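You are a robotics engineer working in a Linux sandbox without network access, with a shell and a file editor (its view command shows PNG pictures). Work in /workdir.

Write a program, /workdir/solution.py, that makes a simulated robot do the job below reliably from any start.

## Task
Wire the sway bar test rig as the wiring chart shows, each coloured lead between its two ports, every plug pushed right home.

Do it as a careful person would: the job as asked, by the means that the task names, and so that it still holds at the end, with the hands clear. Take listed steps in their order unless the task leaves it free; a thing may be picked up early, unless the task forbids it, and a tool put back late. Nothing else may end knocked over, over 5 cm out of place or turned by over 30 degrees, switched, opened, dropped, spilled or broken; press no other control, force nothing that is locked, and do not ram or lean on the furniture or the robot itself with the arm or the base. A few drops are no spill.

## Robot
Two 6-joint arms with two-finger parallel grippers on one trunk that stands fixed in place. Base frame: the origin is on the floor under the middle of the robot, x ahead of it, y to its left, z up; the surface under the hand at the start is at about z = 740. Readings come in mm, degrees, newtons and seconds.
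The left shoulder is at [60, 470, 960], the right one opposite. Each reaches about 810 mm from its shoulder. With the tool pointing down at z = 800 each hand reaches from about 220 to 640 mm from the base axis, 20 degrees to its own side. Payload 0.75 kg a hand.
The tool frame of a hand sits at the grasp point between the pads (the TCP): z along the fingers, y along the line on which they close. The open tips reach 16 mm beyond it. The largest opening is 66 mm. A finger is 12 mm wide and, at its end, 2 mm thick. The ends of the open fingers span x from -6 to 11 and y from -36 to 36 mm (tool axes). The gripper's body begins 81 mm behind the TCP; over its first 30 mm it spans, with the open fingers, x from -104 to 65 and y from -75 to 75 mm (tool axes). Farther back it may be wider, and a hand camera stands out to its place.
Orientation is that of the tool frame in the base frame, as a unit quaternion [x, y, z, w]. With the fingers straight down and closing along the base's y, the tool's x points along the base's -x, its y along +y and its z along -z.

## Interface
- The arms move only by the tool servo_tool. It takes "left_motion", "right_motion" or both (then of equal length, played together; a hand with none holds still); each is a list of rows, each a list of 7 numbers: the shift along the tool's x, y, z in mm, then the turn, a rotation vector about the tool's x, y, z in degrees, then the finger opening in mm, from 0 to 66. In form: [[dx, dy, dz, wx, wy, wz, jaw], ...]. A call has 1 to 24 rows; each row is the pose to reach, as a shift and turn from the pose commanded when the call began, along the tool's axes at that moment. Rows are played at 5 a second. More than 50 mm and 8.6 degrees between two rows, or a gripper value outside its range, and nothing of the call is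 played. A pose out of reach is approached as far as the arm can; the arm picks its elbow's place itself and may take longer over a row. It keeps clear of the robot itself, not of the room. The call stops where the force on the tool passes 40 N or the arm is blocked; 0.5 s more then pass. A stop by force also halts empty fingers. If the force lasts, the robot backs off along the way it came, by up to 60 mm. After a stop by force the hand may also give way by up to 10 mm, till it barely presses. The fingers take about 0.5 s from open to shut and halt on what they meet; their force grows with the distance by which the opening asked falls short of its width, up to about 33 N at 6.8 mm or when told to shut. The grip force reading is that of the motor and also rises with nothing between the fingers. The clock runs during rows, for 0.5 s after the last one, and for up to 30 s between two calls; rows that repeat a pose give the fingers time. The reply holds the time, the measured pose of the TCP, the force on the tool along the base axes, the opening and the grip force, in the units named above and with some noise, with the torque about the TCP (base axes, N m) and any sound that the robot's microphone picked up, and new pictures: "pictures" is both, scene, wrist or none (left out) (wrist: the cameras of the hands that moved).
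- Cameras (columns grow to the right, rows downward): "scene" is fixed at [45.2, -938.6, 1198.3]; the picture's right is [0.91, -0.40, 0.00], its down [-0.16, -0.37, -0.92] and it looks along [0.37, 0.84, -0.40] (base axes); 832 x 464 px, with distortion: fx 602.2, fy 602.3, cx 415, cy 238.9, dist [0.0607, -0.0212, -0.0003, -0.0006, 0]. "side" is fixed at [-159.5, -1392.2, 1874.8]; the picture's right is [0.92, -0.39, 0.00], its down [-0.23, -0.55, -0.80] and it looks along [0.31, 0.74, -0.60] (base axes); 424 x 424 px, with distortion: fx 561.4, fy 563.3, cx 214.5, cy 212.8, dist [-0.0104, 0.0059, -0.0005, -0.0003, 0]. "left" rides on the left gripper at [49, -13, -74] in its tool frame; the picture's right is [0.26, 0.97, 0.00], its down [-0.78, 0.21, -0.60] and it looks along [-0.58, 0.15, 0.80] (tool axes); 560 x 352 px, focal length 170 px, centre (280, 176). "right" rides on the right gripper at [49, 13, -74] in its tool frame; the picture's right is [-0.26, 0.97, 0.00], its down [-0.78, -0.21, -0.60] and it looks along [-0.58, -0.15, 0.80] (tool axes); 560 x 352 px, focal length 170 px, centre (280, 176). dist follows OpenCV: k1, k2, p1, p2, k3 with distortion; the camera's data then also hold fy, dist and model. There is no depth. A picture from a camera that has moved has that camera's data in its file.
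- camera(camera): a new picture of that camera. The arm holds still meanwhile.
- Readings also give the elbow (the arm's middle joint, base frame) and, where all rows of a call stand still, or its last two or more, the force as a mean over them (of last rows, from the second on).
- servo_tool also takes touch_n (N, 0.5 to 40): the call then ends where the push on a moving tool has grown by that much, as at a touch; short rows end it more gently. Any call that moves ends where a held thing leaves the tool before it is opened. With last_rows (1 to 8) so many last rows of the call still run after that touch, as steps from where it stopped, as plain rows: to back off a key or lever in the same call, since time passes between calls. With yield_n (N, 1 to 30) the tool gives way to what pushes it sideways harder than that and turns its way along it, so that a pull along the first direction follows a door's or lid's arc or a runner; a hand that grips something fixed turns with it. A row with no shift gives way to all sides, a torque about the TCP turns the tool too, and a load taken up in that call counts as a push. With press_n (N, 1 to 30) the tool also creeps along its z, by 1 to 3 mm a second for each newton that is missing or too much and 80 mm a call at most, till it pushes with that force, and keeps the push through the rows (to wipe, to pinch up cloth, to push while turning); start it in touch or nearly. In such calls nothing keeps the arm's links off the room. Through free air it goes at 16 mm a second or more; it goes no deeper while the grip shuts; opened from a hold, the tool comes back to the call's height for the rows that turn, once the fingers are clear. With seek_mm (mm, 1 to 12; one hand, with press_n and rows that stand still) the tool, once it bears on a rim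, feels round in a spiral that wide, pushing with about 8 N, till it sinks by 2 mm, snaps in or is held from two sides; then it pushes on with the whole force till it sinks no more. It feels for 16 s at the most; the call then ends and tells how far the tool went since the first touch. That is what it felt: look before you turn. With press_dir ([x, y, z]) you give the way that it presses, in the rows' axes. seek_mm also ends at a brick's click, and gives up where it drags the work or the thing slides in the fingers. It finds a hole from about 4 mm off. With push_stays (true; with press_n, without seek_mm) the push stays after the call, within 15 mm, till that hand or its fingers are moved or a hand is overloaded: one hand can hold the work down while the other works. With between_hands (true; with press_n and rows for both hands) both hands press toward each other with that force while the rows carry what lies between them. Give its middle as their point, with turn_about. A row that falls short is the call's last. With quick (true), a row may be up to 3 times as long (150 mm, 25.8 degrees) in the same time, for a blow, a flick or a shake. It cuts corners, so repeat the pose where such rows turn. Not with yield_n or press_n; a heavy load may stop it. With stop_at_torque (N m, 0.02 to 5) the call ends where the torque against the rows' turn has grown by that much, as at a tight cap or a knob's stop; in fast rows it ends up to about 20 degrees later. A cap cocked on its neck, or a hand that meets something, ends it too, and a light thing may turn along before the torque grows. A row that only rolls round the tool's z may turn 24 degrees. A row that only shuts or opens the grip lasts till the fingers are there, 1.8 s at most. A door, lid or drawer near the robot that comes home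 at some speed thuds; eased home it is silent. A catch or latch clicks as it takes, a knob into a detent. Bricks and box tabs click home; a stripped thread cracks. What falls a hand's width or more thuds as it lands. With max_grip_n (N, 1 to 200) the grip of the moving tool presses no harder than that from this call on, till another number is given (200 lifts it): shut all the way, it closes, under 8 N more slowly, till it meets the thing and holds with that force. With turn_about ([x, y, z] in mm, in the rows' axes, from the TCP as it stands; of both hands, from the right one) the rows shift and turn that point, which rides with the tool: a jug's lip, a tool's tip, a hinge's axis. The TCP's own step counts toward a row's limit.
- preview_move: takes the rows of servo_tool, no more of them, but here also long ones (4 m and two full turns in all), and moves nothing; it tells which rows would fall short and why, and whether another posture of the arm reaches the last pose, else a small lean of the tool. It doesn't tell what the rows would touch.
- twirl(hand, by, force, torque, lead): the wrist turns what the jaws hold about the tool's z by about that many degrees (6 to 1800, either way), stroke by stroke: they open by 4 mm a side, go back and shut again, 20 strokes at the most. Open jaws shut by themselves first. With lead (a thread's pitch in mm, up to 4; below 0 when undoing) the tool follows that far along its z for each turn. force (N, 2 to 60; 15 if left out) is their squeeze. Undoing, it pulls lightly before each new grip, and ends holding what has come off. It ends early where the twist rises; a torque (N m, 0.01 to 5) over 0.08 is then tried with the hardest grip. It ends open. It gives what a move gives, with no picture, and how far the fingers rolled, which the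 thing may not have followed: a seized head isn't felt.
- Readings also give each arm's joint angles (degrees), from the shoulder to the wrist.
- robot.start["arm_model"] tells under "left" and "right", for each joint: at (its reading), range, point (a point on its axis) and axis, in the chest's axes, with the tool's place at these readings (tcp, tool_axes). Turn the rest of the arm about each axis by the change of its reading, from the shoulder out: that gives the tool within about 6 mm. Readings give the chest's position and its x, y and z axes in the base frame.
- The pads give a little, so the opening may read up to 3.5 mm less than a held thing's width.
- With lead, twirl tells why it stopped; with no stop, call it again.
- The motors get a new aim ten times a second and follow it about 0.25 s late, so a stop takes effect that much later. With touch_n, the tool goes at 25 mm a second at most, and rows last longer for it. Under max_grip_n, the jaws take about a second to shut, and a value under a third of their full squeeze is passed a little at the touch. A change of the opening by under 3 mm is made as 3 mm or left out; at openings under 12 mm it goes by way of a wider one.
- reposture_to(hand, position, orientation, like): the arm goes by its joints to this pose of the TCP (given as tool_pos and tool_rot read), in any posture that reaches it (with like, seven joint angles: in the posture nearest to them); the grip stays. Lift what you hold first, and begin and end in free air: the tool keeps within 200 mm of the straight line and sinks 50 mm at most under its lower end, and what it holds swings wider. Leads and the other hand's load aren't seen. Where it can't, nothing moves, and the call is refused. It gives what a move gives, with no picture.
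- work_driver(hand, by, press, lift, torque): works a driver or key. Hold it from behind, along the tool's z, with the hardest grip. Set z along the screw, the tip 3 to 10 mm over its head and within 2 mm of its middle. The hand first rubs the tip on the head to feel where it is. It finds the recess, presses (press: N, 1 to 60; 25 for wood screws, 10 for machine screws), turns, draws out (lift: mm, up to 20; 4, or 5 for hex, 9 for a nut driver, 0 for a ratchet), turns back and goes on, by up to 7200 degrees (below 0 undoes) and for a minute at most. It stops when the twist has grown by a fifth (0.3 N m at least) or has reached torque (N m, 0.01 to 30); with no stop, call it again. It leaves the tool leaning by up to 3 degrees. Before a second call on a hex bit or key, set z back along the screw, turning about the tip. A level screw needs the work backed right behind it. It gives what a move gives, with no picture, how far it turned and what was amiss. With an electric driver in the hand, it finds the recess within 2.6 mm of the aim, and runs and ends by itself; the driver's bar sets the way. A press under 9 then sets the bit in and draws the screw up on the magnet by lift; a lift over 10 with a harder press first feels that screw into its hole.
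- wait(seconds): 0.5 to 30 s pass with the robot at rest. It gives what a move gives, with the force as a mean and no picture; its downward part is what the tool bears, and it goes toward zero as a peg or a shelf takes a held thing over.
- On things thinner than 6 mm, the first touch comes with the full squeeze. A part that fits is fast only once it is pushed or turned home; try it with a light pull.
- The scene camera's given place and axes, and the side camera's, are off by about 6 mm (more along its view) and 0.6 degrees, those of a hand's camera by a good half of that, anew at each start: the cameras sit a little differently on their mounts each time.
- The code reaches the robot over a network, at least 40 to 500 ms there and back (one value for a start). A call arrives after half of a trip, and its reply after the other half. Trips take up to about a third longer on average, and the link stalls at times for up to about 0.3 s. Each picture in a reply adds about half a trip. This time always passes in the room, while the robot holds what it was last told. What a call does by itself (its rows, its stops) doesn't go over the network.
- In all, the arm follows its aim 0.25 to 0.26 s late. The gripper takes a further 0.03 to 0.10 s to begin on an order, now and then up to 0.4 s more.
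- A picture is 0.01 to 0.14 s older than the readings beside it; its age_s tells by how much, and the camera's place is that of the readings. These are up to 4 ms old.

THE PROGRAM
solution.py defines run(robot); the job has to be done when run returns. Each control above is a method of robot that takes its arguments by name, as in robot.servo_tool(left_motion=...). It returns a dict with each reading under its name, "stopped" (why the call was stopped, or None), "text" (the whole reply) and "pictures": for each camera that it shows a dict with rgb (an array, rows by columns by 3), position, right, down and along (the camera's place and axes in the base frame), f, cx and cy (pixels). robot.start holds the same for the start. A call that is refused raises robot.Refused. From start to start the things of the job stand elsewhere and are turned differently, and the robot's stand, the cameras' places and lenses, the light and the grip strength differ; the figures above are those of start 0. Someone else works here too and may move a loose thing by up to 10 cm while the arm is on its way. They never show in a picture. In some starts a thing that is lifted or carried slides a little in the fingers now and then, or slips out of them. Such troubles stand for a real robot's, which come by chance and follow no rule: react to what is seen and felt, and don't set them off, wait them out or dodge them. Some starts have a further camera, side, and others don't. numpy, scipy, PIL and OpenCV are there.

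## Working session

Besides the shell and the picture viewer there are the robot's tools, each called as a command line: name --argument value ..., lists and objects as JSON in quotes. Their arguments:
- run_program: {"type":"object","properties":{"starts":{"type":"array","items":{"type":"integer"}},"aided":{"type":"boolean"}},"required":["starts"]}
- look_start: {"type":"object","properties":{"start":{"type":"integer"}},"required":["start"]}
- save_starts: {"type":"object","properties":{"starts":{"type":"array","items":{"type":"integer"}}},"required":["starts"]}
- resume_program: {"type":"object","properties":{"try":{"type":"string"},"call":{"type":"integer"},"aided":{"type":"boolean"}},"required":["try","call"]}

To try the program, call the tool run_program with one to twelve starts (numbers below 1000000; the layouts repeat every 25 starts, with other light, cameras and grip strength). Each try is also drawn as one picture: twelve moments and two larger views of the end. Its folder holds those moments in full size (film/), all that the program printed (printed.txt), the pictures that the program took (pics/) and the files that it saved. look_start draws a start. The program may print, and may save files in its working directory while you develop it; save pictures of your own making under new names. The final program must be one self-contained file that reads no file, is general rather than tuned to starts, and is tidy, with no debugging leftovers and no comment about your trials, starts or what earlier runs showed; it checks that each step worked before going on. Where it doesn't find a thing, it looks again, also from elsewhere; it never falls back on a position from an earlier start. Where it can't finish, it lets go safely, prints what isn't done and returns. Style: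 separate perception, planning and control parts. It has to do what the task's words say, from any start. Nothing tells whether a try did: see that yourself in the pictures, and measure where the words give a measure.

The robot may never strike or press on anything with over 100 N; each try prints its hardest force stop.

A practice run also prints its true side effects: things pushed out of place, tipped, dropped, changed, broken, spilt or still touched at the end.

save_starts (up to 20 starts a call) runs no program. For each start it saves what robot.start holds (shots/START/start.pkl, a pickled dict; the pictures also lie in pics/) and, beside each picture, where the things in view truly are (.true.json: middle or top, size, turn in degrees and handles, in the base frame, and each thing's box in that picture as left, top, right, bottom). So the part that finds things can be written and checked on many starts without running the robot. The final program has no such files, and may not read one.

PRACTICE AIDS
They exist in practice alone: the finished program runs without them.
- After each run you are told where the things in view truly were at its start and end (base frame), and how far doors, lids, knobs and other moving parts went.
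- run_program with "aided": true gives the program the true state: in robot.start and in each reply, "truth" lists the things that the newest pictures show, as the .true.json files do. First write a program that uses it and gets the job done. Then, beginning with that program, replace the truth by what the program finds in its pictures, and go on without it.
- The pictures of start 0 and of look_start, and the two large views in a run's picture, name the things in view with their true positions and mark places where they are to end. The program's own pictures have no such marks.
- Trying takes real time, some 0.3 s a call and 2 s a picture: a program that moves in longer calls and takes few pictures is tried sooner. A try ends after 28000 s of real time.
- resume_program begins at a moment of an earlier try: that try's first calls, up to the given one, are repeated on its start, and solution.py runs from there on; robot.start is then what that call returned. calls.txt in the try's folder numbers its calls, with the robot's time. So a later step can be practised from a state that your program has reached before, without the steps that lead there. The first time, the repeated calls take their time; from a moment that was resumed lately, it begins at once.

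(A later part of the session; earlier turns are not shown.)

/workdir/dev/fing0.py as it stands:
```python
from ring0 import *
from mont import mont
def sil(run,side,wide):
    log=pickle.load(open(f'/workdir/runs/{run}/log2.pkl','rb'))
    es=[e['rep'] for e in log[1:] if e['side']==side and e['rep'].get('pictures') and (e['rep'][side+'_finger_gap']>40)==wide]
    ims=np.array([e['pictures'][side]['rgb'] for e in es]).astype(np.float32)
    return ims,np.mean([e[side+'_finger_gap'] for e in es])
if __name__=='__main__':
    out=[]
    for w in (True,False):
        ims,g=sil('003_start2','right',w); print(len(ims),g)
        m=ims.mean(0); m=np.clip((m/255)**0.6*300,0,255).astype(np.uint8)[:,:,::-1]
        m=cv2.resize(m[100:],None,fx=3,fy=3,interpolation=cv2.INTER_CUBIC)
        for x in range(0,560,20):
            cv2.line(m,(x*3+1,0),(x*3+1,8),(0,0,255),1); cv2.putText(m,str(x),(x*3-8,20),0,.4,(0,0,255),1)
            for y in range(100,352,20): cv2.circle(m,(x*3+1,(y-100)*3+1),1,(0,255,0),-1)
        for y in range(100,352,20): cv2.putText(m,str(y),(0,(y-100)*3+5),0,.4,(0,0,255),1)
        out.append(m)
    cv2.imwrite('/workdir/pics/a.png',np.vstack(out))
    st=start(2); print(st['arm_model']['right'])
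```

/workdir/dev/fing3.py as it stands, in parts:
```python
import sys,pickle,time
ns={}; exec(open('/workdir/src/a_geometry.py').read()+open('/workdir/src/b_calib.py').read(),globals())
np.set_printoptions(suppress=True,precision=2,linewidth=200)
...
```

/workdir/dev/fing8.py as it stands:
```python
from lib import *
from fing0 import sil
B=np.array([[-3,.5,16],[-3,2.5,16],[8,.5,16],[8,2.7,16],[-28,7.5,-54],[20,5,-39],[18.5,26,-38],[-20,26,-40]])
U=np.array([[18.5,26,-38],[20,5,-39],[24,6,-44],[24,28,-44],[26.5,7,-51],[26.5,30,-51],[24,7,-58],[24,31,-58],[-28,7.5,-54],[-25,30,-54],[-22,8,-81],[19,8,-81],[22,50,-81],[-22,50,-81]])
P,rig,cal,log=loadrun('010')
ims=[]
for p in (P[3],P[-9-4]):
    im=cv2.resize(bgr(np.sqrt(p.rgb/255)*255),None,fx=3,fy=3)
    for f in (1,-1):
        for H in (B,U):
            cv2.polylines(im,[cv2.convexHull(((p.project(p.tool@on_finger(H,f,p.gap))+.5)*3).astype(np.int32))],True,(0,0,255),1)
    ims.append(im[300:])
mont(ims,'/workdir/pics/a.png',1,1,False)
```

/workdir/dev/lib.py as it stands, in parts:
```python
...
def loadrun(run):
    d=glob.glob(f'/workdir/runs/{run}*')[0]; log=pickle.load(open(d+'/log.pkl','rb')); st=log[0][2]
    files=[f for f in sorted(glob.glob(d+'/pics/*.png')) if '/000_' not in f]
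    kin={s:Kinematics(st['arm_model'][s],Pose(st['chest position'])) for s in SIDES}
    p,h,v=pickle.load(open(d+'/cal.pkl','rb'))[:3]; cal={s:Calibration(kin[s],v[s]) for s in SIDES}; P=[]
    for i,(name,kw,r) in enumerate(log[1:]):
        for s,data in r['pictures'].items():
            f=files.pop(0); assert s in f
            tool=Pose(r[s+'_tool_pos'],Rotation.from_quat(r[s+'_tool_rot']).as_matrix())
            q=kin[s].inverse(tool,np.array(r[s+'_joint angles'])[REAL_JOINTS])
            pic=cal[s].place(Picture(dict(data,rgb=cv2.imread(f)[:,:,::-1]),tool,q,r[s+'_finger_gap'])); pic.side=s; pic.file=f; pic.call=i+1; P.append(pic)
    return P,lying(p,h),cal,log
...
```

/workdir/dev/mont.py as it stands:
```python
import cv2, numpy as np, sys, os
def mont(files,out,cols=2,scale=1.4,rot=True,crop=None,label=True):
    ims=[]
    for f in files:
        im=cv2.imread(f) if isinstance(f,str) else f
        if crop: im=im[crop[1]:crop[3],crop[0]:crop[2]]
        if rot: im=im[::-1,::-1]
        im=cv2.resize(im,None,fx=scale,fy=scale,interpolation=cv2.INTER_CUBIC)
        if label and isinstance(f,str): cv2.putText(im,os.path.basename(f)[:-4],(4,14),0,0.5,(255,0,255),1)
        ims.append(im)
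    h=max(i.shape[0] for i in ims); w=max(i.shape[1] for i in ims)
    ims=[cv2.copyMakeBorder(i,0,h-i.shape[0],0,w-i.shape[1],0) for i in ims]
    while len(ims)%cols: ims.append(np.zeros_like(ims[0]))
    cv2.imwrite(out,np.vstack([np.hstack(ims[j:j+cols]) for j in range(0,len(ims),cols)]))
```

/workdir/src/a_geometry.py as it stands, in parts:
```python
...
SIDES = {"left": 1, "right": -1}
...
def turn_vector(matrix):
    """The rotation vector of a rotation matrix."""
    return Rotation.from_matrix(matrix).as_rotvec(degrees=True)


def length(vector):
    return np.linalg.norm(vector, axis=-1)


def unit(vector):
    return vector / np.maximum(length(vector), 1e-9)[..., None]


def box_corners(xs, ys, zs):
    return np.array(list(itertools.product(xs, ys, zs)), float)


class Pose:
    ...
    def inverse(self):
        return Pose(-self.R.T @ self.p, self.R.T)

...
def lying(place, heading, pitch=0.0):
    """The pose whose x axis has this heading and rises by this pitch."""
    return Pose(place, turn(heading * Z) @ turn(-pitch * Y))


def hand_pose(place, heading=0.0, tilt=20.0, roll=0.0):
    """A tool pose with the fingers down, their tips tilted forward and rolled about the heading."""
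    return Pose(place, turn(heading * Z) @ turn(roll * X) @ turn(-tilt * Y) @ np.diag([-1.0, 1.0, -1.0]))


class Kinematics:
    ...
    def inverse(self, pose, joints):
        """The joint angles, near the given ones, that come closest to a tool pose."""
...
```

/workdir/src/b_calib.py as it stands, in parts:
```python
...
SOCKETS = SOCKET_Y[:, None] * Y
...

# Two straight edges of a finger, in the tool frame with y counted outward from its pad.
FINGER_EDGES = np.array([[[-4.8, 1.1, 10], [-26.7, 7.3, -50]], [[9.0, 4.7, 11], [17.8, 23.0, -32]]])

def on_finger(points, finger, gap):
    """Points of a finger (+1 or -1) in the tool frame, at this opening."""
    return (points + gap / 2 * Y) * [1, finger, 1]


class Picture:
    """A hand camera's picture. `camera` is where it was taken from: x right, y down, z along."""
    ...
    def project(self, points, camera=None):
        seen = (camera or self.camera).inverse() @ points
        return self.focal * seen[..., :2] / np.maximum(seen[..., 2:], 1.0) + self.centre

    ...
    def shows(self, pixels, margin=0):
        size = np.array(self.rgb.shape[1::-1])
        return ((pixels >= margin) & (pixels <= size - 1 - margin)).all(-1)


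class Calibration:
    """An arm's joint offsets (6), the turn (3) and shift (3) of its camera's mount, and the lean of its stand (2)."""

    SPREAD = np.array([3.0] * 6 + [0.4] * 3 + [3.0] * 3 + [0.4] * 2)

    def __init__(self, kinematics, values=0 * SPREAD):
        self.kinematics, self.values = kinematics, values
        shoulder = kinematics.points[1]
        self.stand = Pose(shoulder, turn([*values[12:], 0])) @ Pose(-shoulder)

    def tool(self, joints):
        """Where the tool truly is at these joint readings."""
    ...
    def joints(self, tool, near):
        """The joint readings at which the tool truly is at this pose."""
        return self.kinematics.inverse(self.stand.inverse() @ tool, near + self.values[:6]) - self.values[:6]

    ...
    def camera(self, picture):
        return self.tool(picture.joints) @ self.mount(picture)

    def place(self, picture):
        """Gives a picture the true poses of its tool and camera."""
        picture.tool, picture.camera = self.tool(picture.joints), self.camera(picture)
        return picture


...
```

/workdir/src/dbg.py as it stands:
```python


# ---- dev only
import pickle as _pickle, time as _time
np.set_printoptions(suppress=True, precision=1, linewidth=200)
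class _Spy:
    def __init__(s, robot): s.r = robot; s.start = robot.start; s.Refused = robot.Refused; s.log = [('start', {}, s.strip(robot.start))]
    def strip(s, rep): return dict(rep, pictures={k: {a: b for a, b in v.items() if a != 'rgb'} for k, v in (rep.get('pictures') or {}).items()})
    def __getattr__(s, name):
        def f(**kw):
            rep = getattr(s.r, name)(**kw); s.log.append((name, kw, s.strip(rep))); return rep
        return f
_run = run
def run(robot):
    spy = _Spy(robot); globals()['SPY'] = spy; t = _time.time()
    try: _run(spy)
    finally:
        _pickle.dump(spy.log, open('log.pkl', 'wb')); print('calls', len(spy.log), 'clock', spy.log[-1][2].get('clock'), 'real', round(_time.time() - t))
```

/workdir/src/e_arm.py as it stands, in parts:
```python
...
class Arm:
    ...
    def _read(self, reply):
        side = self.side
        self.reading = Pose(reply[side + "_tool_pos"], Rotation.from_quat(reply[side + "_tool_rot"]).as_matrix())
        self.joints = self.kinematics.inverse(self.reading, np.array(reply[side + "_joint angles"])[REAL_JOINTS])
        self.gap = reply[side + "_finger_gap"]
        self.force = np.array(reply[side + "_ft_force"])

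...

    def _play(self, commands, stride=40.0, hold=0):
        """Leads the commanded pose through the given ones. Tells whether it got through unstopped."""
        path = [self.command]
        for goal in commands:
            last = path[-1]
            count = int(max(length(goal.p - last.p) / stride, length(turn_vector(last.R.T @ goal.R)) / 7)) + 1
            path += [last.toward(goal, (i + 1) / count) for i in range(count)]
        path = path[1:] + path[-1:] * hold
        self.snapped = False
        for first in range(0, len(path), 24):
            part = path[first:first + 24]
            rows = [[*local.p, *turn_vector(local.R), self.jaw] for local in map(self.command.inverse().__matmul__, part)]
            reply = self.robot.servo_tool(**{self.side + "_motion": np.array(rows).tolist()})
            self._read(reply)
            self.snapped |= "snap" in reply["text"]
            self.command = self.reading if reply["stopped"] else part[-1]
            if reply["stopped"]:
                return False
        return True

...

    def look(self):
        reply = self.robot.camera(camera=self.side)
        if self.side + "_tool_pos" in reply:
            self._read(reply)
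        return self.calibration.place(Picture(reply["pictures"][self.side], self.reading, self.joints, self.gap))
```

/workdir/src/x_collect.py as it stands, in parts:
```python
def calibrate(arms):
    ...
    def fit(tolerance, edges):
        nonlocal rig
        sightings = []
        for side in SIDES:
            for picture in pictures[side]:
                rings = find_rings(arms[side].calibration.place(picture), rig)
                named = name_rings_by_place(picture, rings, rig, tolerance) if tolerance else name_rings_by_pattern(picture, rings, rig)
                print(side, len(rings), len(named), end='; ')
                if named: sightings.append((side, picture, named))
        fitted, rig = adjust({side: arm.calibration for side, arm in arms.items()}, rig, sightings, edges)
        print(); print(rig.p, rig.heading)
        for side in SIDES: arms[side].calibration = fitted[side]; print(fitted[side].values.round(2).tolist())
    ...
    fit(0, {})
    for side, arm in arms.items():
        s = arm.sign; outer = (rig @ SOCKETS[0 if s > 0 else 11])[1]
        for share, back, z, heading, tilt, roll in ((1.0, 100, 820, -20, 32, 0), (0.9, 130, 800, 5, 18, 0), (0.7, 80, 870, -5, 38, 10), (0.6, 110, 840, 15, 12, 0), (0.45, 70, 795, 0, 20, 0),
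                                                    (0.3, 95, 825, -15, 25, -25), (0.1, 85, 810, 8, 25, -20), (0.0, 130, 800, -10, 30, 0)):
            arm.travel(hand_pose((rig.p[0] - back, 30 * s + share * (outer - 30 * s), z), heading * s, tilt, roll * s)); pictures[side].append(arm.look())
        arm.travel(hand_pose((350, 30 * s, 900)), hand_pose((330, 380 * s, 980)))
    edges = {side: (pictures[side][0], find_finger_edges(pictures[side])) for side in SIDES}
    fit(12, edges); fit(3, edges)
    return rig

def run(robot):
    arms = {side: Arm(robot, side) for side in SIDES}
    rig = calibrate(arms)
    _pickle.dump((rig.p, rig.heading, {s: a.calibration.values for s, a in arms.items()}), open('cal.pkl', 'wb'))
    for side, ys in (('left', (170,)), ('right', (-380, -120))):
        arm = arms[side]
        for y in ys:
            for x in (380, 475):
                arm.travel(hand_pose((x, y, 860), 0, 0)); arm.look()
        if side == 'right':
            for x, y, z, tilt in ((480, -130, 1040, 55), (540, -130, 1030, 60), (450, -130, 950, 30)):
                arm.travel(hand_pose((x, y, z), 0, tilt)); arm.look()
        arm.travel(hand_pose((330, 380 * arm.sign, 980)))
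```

View /workdir/pics/a.png

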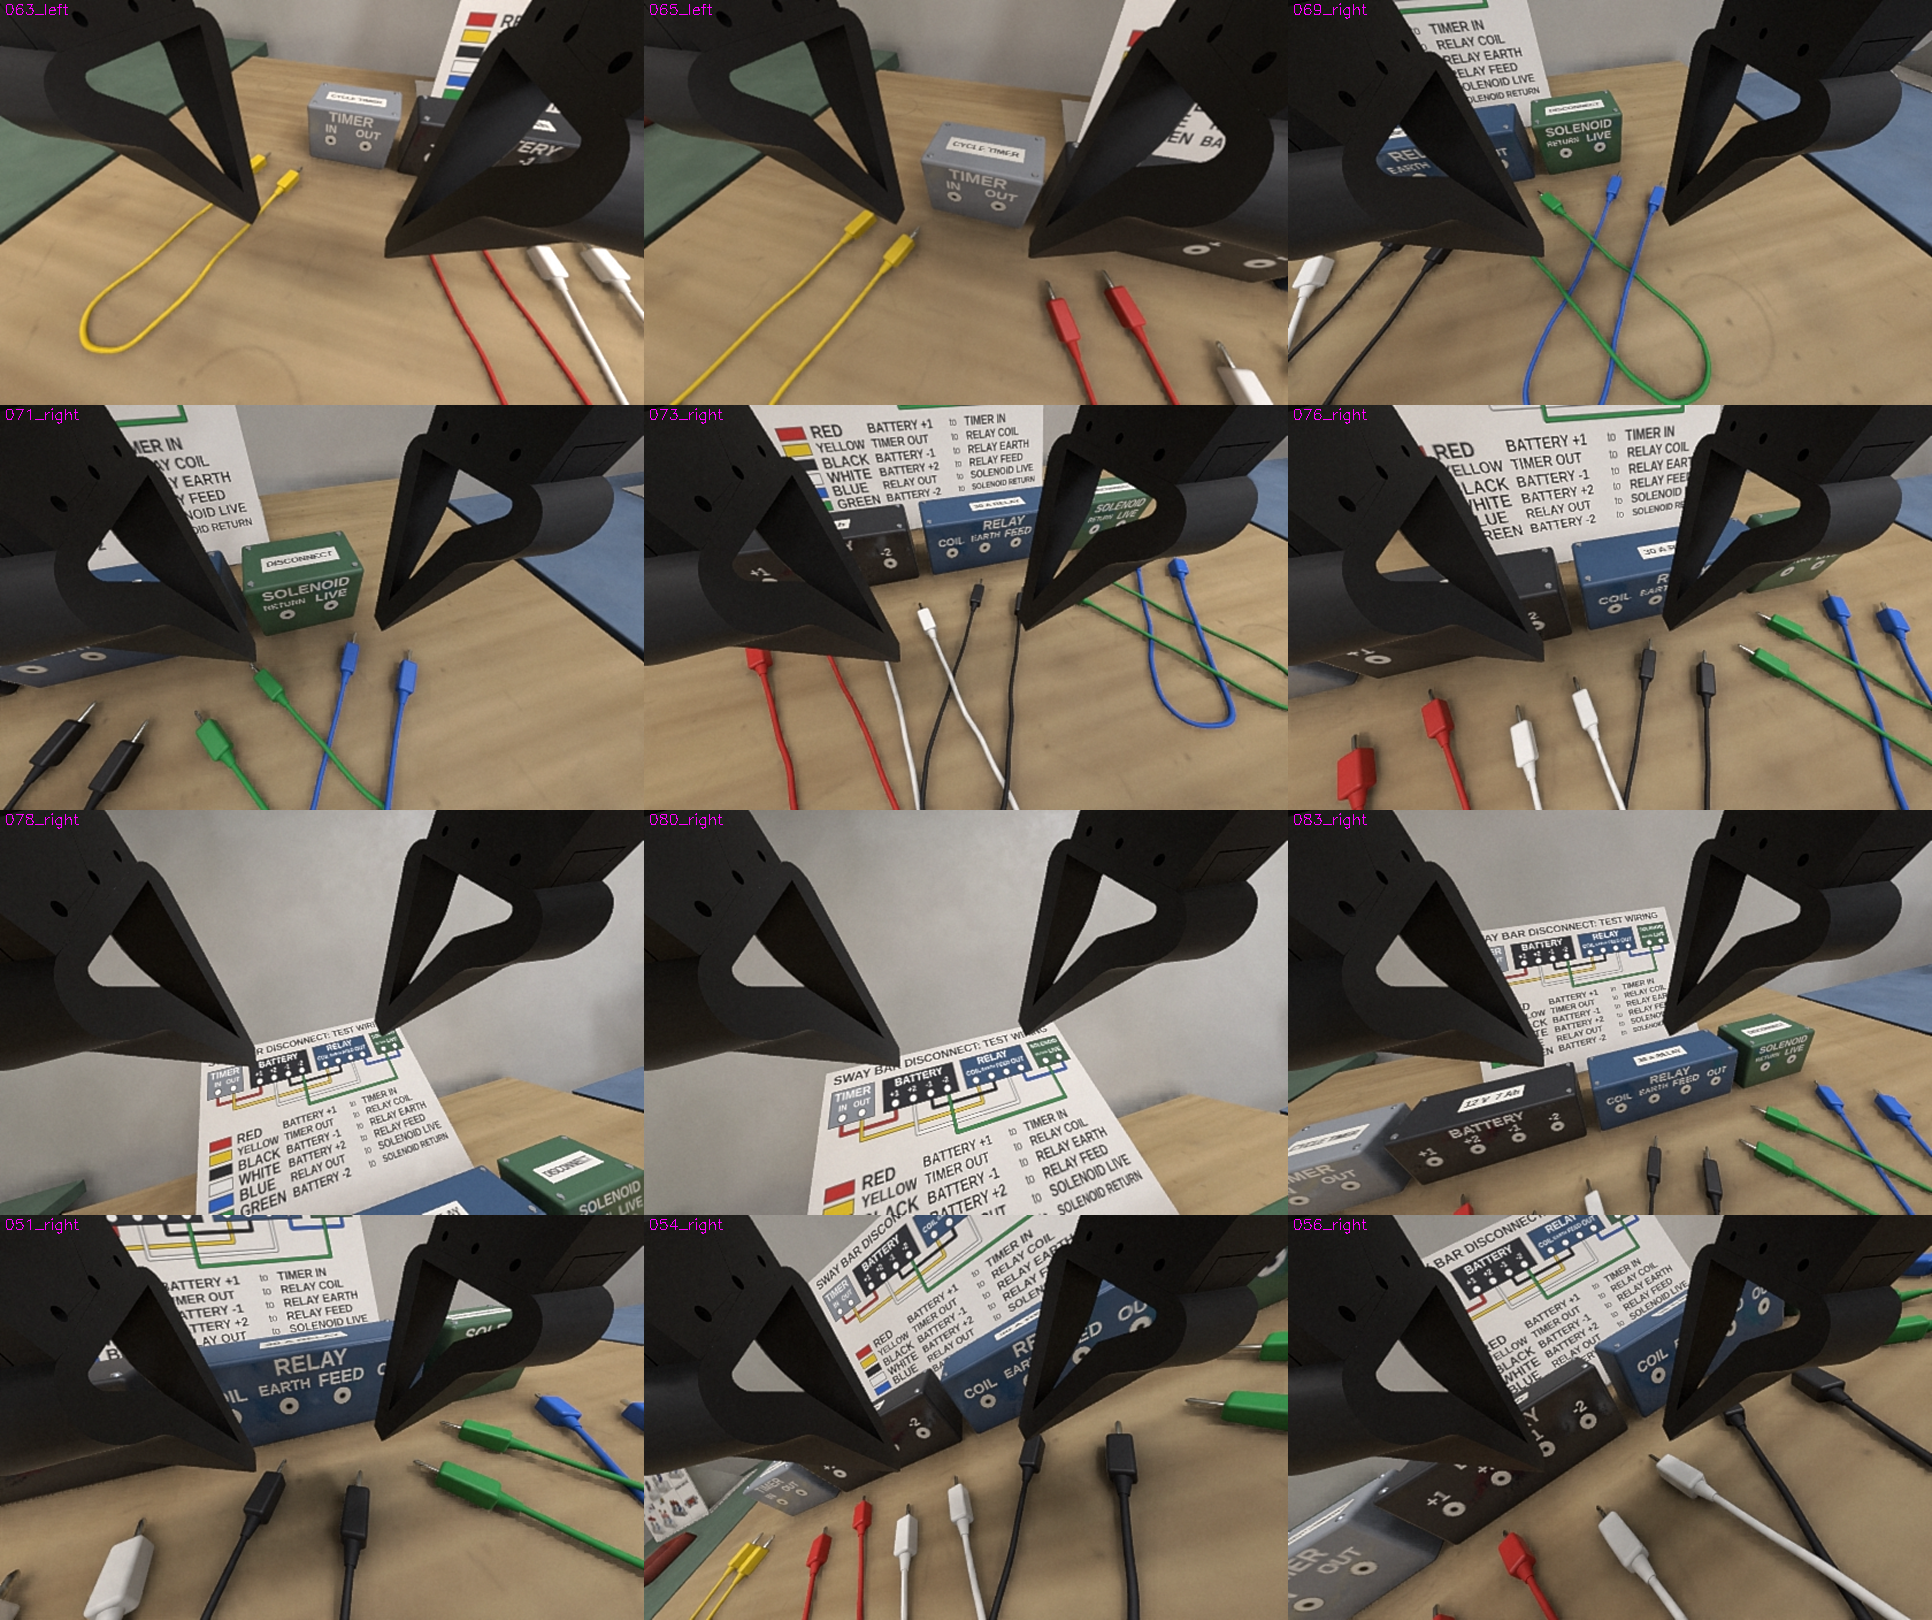

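```bash
cd /workdir/dev; python - <<'E'
s=open('lib.py').read()
s=s.replace("        for s,data in r['pictures'].items():","        if 'left_tool_pos' in r: last=r\n        for s,data in r['pictures'].items():\n            r=last")
open('lib.py','w').write(s)
E
cat >> fing8.py <<'E'
for s in SIDES:
    Q=[p for p in P if p.side==s]; print(np.array([np.r_[p.given_mount.p-Q[0].given_mount.p,turn_vector(p.given_mount.R@Q[0].given_mount.R.T)] for p in Q]).std(0))
print(log[4][2])
E
python fing8.py
```

```text
[0.22 0.24 0.18 0.04 0.06 0.05]
[0.27 0.25 0.35 0.04 0.04 0.06]
{'stopped': None, 'text': 'taken', 'taken': '', 'pictures': {'left': {'position': array([290.2, 247.9, 939.8]), 'right': array([ 0.04,  0.99, -0.14]), 'down': array([0.41, 0.11, 0.9 ]), 'along': array([ 0.91, -0.09, -0.4 ]), 'f': 169.7, 'cx': 280.0, 'cy': 176.0, 'age_s': 0.099}}}
```

View /workdir/pics/a.png

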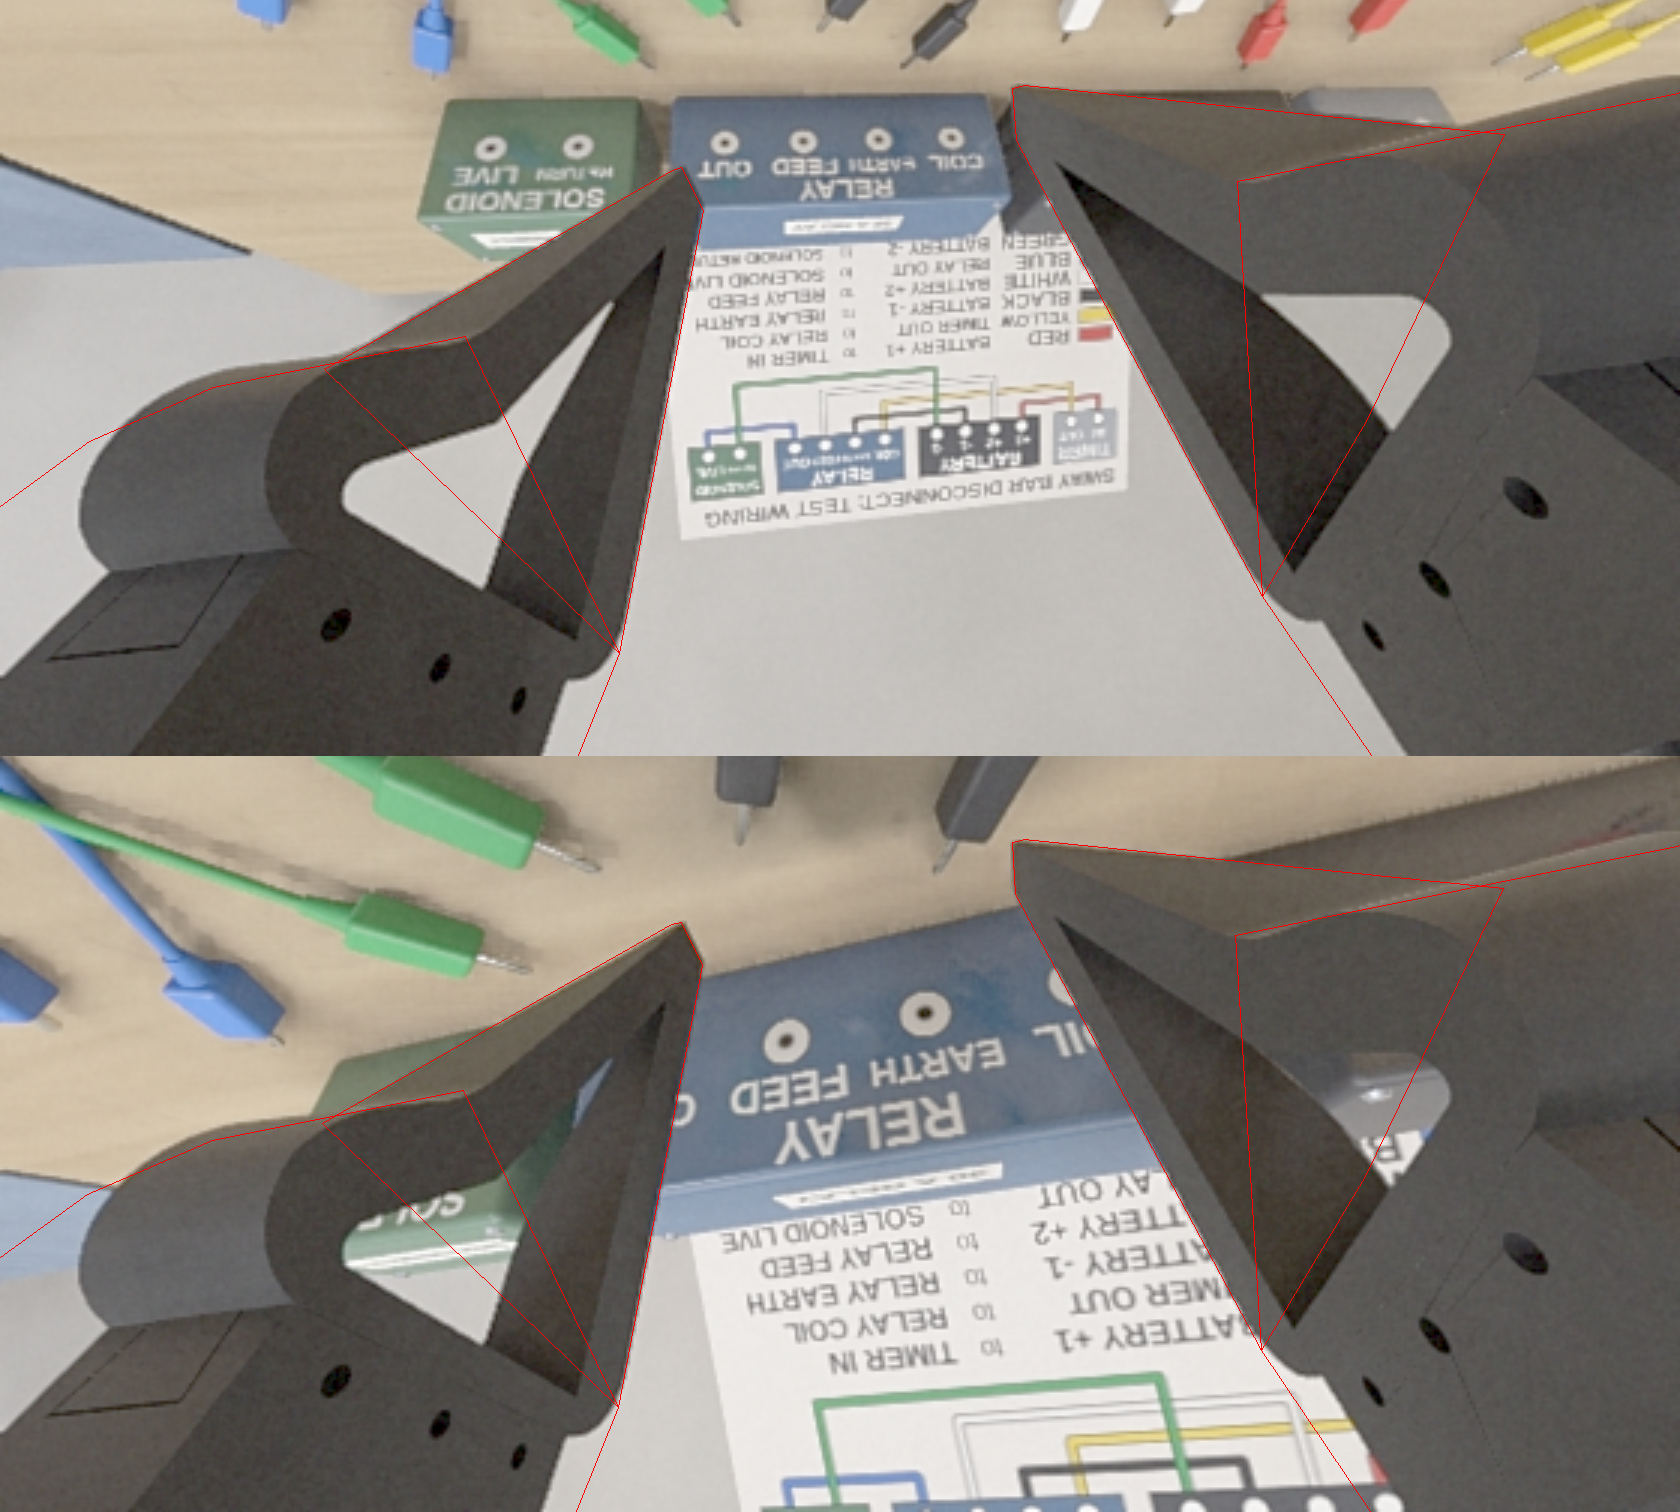

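```bash
cd /workdir/src && python - <<'E'
s=open('b_calib.py').read()
s=s.replace('''# Two straight edges of a finger, in the tool frame with y counted outward from its pad.
''','''# A finger in the tool frame, with y counted outward from its pad: two convex parts, and two straight edges.
FINGER_BLADE = np.array([[-3, 0.5, 16], [-3, 2.5, 16], [8, 0.5, 16], [8, 2.7, 16],
                         [-28, 7.5, -54], [-20, 26, -40], [20, 5, -39], [18.5, 26, -38]])
FINGER_ROOT = np.array([[20, 5, -39], [19.5, 26, -38], [26, 6, -44], [26, 28, -44], [28, 7, -52], [28, 30, -52],
                        [-28, 7.5, -54], [-25, 30, -54], [-22, 8, -81], [19, 8, -81], [22, 42, -81], [-22, 42, -81]])
''')
s=s.replace('''        return ((pixels >= margin) & (pixels <= size - 1 - margin)).all(-1)
''','''        return ((pixels >= margin) & (pixels <= size - 1 - margin)).all(-1)

    def covered_by(self, solids, margin=0):
        """The mask of the pixels that some convex solids cover."""
        mask = np.zeros(self.rgb.shape[:2], np.uint8)
        for corners in solids:
            outline = cv2.convexHull(np.rint(16 * self.project(corners).clip(-2e4, 2e4)).astype(np.int32))
            cv2.fillConvexPoly(mask, outline, 1, shift=4)
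        return cv2.dilate(mask, np.ones((3, 3), np.uint8), iterations=margin) > 0

    def fingers(self):
        return [self.tool @ on_finger(part, finger, self.gap) for finger in (1, -1)
                for part in (FINGER_BLADE, FINGER_ROOT)]
''')
open('b_calib.py','w').write(s)
s=open('e_arm.py').read()
s=s.replace("def _play(self, commands, stride=40.0, hold=0):","def _play(self, commands, stride=40.0, hold=0, **options):")
s=s.replace('''np.array(rows).tolist()})
            self._read(reply)''','''np.array(rows).tolist()}, **options)
            self._read(reply)''')
s=s.replace('''        self.gap = reply''','''        self.pictures = reply.get("pictures")
        self.gap = reply''')
s=s[:s.index('    def look(self)')]+'''    def look(self):
        self._play([self.command], pictures="wrist")
        return self.calibration.place(Picture(self.pictures[self.side], self.reading, self.joints, self.gap))


'''
open('e_arm.py','w').write(s)
E
cd ../dev; cat > design.py <<'E'
from lib import *
import copy
P,rig,cal,log=loadrun('010')
rng=np.random.default_rng(0)
def wrist(side,pose): return length(pose@[0,0,-200]-[60,470*SIDES[side],960])
def views(side,v):
    s=SIDES[side]; share,back,z,h,t,r=v; outer=(rig@SOCKETS[0 if s>0 else 11])[1]
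    return hand_pose((rig.p[0]-back,30*s+share*(outer-30*s),z),h*s,t,r*s)
base={s:[p for p in P if p.side==s][0] for s in SIDES}
free={s:~base[s].covered_by(base[s].fingers(),12) for s in SIDES}
def J(f,x):
    f0=f(x); return np.array([(f(x+1e-3*e)-f0)/1e-3 for e in np.eye(len(x))]).T
def part(side,x): return Calibration(cal[side].kinematics,x[4:18] if side=='left' else x[18:]),lying(x[:3],x[3])
x0=np.r_[rig.p,rig.heading,cal['left'].values,cal['right'].values]
def mk(side,pose):
    p=copy.copy(base[side]); p.joints=cal[side].joints(pose,p.joints); return cal[side].place(p)
def info(side,pose):
    p=mk(side,pose); S=rig@SOCKETS; px=p.project(S); d=unit(S-p.camera.p)
    ok=p.shows(px,12)&((p.camera.inverse()@S)[:,2]>20)&(d[:,0]>.5)&(length(S-p.camera.p)<330)
    ok&=np.array([o and free[side][int(v),int(u)] for o,(u,v) in zip(ok,px)],bool)
    if not ok.any(): return np.zeros((32,32)),0
    def f(x):
        c,r=part(side,x); return p.project(r@SOCKETS[ok],c.camera(p)).ravel()
    A=J(f,x0); C=.15**2*np.eye(len(A))+.1**2*np.kron(np.ones((ok.sum(),)*2),np.eye(2)); return A.T@np.linalg.solve(C,A),ok.sum()
H=np.diag(1/np.r_[100,100,2,5,Calibration.SPREAD,Calibration.SPREAD]**2)
for i in (4,18): H[i+9:i+12,i+9:i+12]+=np.eye(3)/1.0**2
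G=[]
for side,ys in (('left',(280,150,10)),('right',(-470,-250,-10))):
    for y in ys:
        for xx,h in ((400,-25),(480,25)):
            p=mk(side,hand_pose((xx,y,758),h))
            def f(x):
                c,r=part(side,x); return (r.inverse()@c.camera(p)).p[2:]
            G.append(J(f,x0))
        p=mk(side,hand_pose((515,np.clip(y,-400,200),785),0,20,-20*SIDES[side]*(abs(y)<50)))
        def f(x):
            c,r=part(side,x); t=r.inverse()@c.camera(p); return np.r_[t.p*[.7,.7,.7],turn_vector(t.R@p.camera.R.T)*.7]
        G.append(J(f,x0))
G=np.vstack(G)
def sd(H): return np.sqrt(np.diag(G@np.linalg.solve(H,G.T)))
for side in SIDES:
    s=SIDES[side]
    for x,y,z,h,t in ((370, 240, 900, -15, 30), (380, 140, 880, -5, 35), (360, 50, 870, 0, 28)): H=H+info(side,hand_pose((x,y*s,z),h*s,t))[0]
print('far',sd(H))
old=((1.0, 100, 820, -20, 32, 0), (0.9, 130, 800, 5, 18, 0), (0.7, 80, 870, -5, 38, 10), (0.6, 110, 840, 15, 12, 0), (0.45, 70, 795, 0, 20, 0),(0.3, 95, 825, -15, 25, -25), (0.1, 85, 810, 8, 25, -20), (0.0, 130, 800, -10, 30, 0))
print('old',sd(H+sum(info(s,views(s,v))[0] for v in old for s in SIDES)))
C=[]
while len(C)<400:
    v=(rng.choice([0,.2,.4,.6,.8,1]),rng.choice([60,80,110,140]),rng.choice([805,830,860]),rng.choice([-30,-15,0,15]),rng.choice([5,20,35,45]),rng.choice([-25,0,0,20]))
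    if all(wrist(s,views(s,v))<575 and (views(s,v)@np.r_[on_finger(FINGER_ROOT,1,66),on_finger(FINGER_ROOT,-1,66),on_finger(FINGER_BLADE,1,66),on_finger(FINGER_BLADE,-1,66),box_corners((40,85),(-35,35),(-60,-100))])[:,2].min()>780 and abs(mk(s,views(s,v)).joints[4])>14 for s in SIDES):
        I=[info(s,views(s,v)) for s in SIDES]; C.append((v,I[0][0]+I[1][0],I[0][1],I[1][1]))
for k in range(9):
    b=min(C,key=lambda c:(sd(H+c[1])**2).sum()); C=[c for c in C if c is not b]; H=H+b[1]; print([float(a) for a in b[0]],b[2:],np.sqrt((sd(H)**2).mean()).round(3),sd(H).max().round(2))
print(sd(H))
E
time python design.py
```

```text
far [2.61 2.98 1.53 2.25 2.12 0.22 0.29 0.33 2.73 3.11 1.27 2.24 2.17 0.22 0.3  0.33 3.12 3.46 1.03 2.36 2.46 0.22 0.39 0.36 2.62 3.29 2.33 2.26 2.03 0.25 0.26 0.3  2.31 2.65 1.34 1.92 1.86 0.24 0.25
 0.3  2.81 2.83 1.22 1.95 2.11 0.24 0.31 0.33]
old [0.74 0.46 0.22 0.13 0.28 0.04 0.15 0.03 0.73 0.45 0.21 0.13 0.27 0.03 0.15 0.03 0.73 0.45 0.21 0.17 0.26 0.03 0.15 0.03 0.69 0.48 0.21 0.15 0.26 0.03 0.14 0.02 0.69 0.47 0.21 0.11 0.26 0.02 0.14
 0.02 0.73 0.49 0.23 0.17 0.27 0.02 0.14 0.02]
[0.4, 60.0, 830.0, 15.0, 20.0, 0.0] (np.int64(3), np.int64(4)) 0.496 1.16
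[0.0, 60.0, 860.0, -15.0, 45.0, 0.0] (np.int64(8), np.int64(8)) 0.369 0.78
[0.8, 60.0, 860.0, 0.0, 45.0, 20.0] (np.int64(4), np.int64(5)) 0.328 0.74
[0.2, 60.0, 830.0, -30.0, 5.0, 0.0] (np.int64(5), np.int64(4)) 0.312 0.7
[1.0, 60.0, 805.0, -15.0, 45.0, 0.0] (np.int64(3), np.int64(3)) 0.305 0.69
[1.0, 60.0, 805.0, 15.0, 20.0, 0.0] (np.int64(2), np.int64(2)) 0.302 0.68
[0.0, 60.0, 860.0, -30.0, 45.0, 0.0] (np.int64(6), np.int64(6)) 0.299 0.68
[0.2, 80.0, 860.0, 15.0, 45.0, 20.0] (np.int64(6), np.int64(7)) 0.297 0.67
[0.0, 60.0, 805.0, 0.0, 35.0, 0.0] (np.int64(3), np.int64(4)) 0.296 0.67
[0.67 0.38 0.15 0.06 0.22 0.02 0.13 0.01 0.67 0.38 0.15 0.06 0.22 0.02 0.13 0.01 0.67 0.38 0.15 0.08 0.22 0.01 0.13 0.02 0.65 0.44 0.17 0.07 0.23 0.02 0.13 0.01 0.65 0.42 0.16 0.06 0.23 0.02 0.13
 0.01 0.66 0.43 0.16 0.07 0.23 0.01 0.13 0.01]
real	0m7.846s
user	0m7.827s
sys	0m0.109s
```

```bash
cd /workdir/src && python - <<'E'
s=open('x_collect.py').read()
a=s.index('((1.0, 100, 820'); b=s.index(':\n',s.index('(0.0, 130, 800'))
s=s[:a]+'((1.0, 70, 810, -15, 45, 0), (1.0, 70, 805, 15, 20, 0), (0.8, 65, 860, 0, 45, 20), (0.4, 65, 830, 15, 20, 0), (0.2, 70, 830, -30, 5, 0), (0.1, 80, 820, 0, 25, -20), (0.0, 65, 860, -15, 45, 0))'+s[b:]
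s=s.replace('((480, -130, 1040, 55), (540, -130, 1030, 60), (450, -130, 950, 30))','((540, -130, 1030, 65), (570, -110, 1010, 72), (470, -130, 930, 35))').replace("print(side, len(rings), len(named), end='; ')","print(len(named), end=' ')").replace("fit(12, edges); fit(3, edges)","fit(12, edges)")
open('x_collect.py','w').write(s)
E
cat a_geometry.py b_calib.py e_arm.py x_collect.py dbg.py > ../solution.py; cd ..; python -c "import solution"
```

```text
(no output)
```

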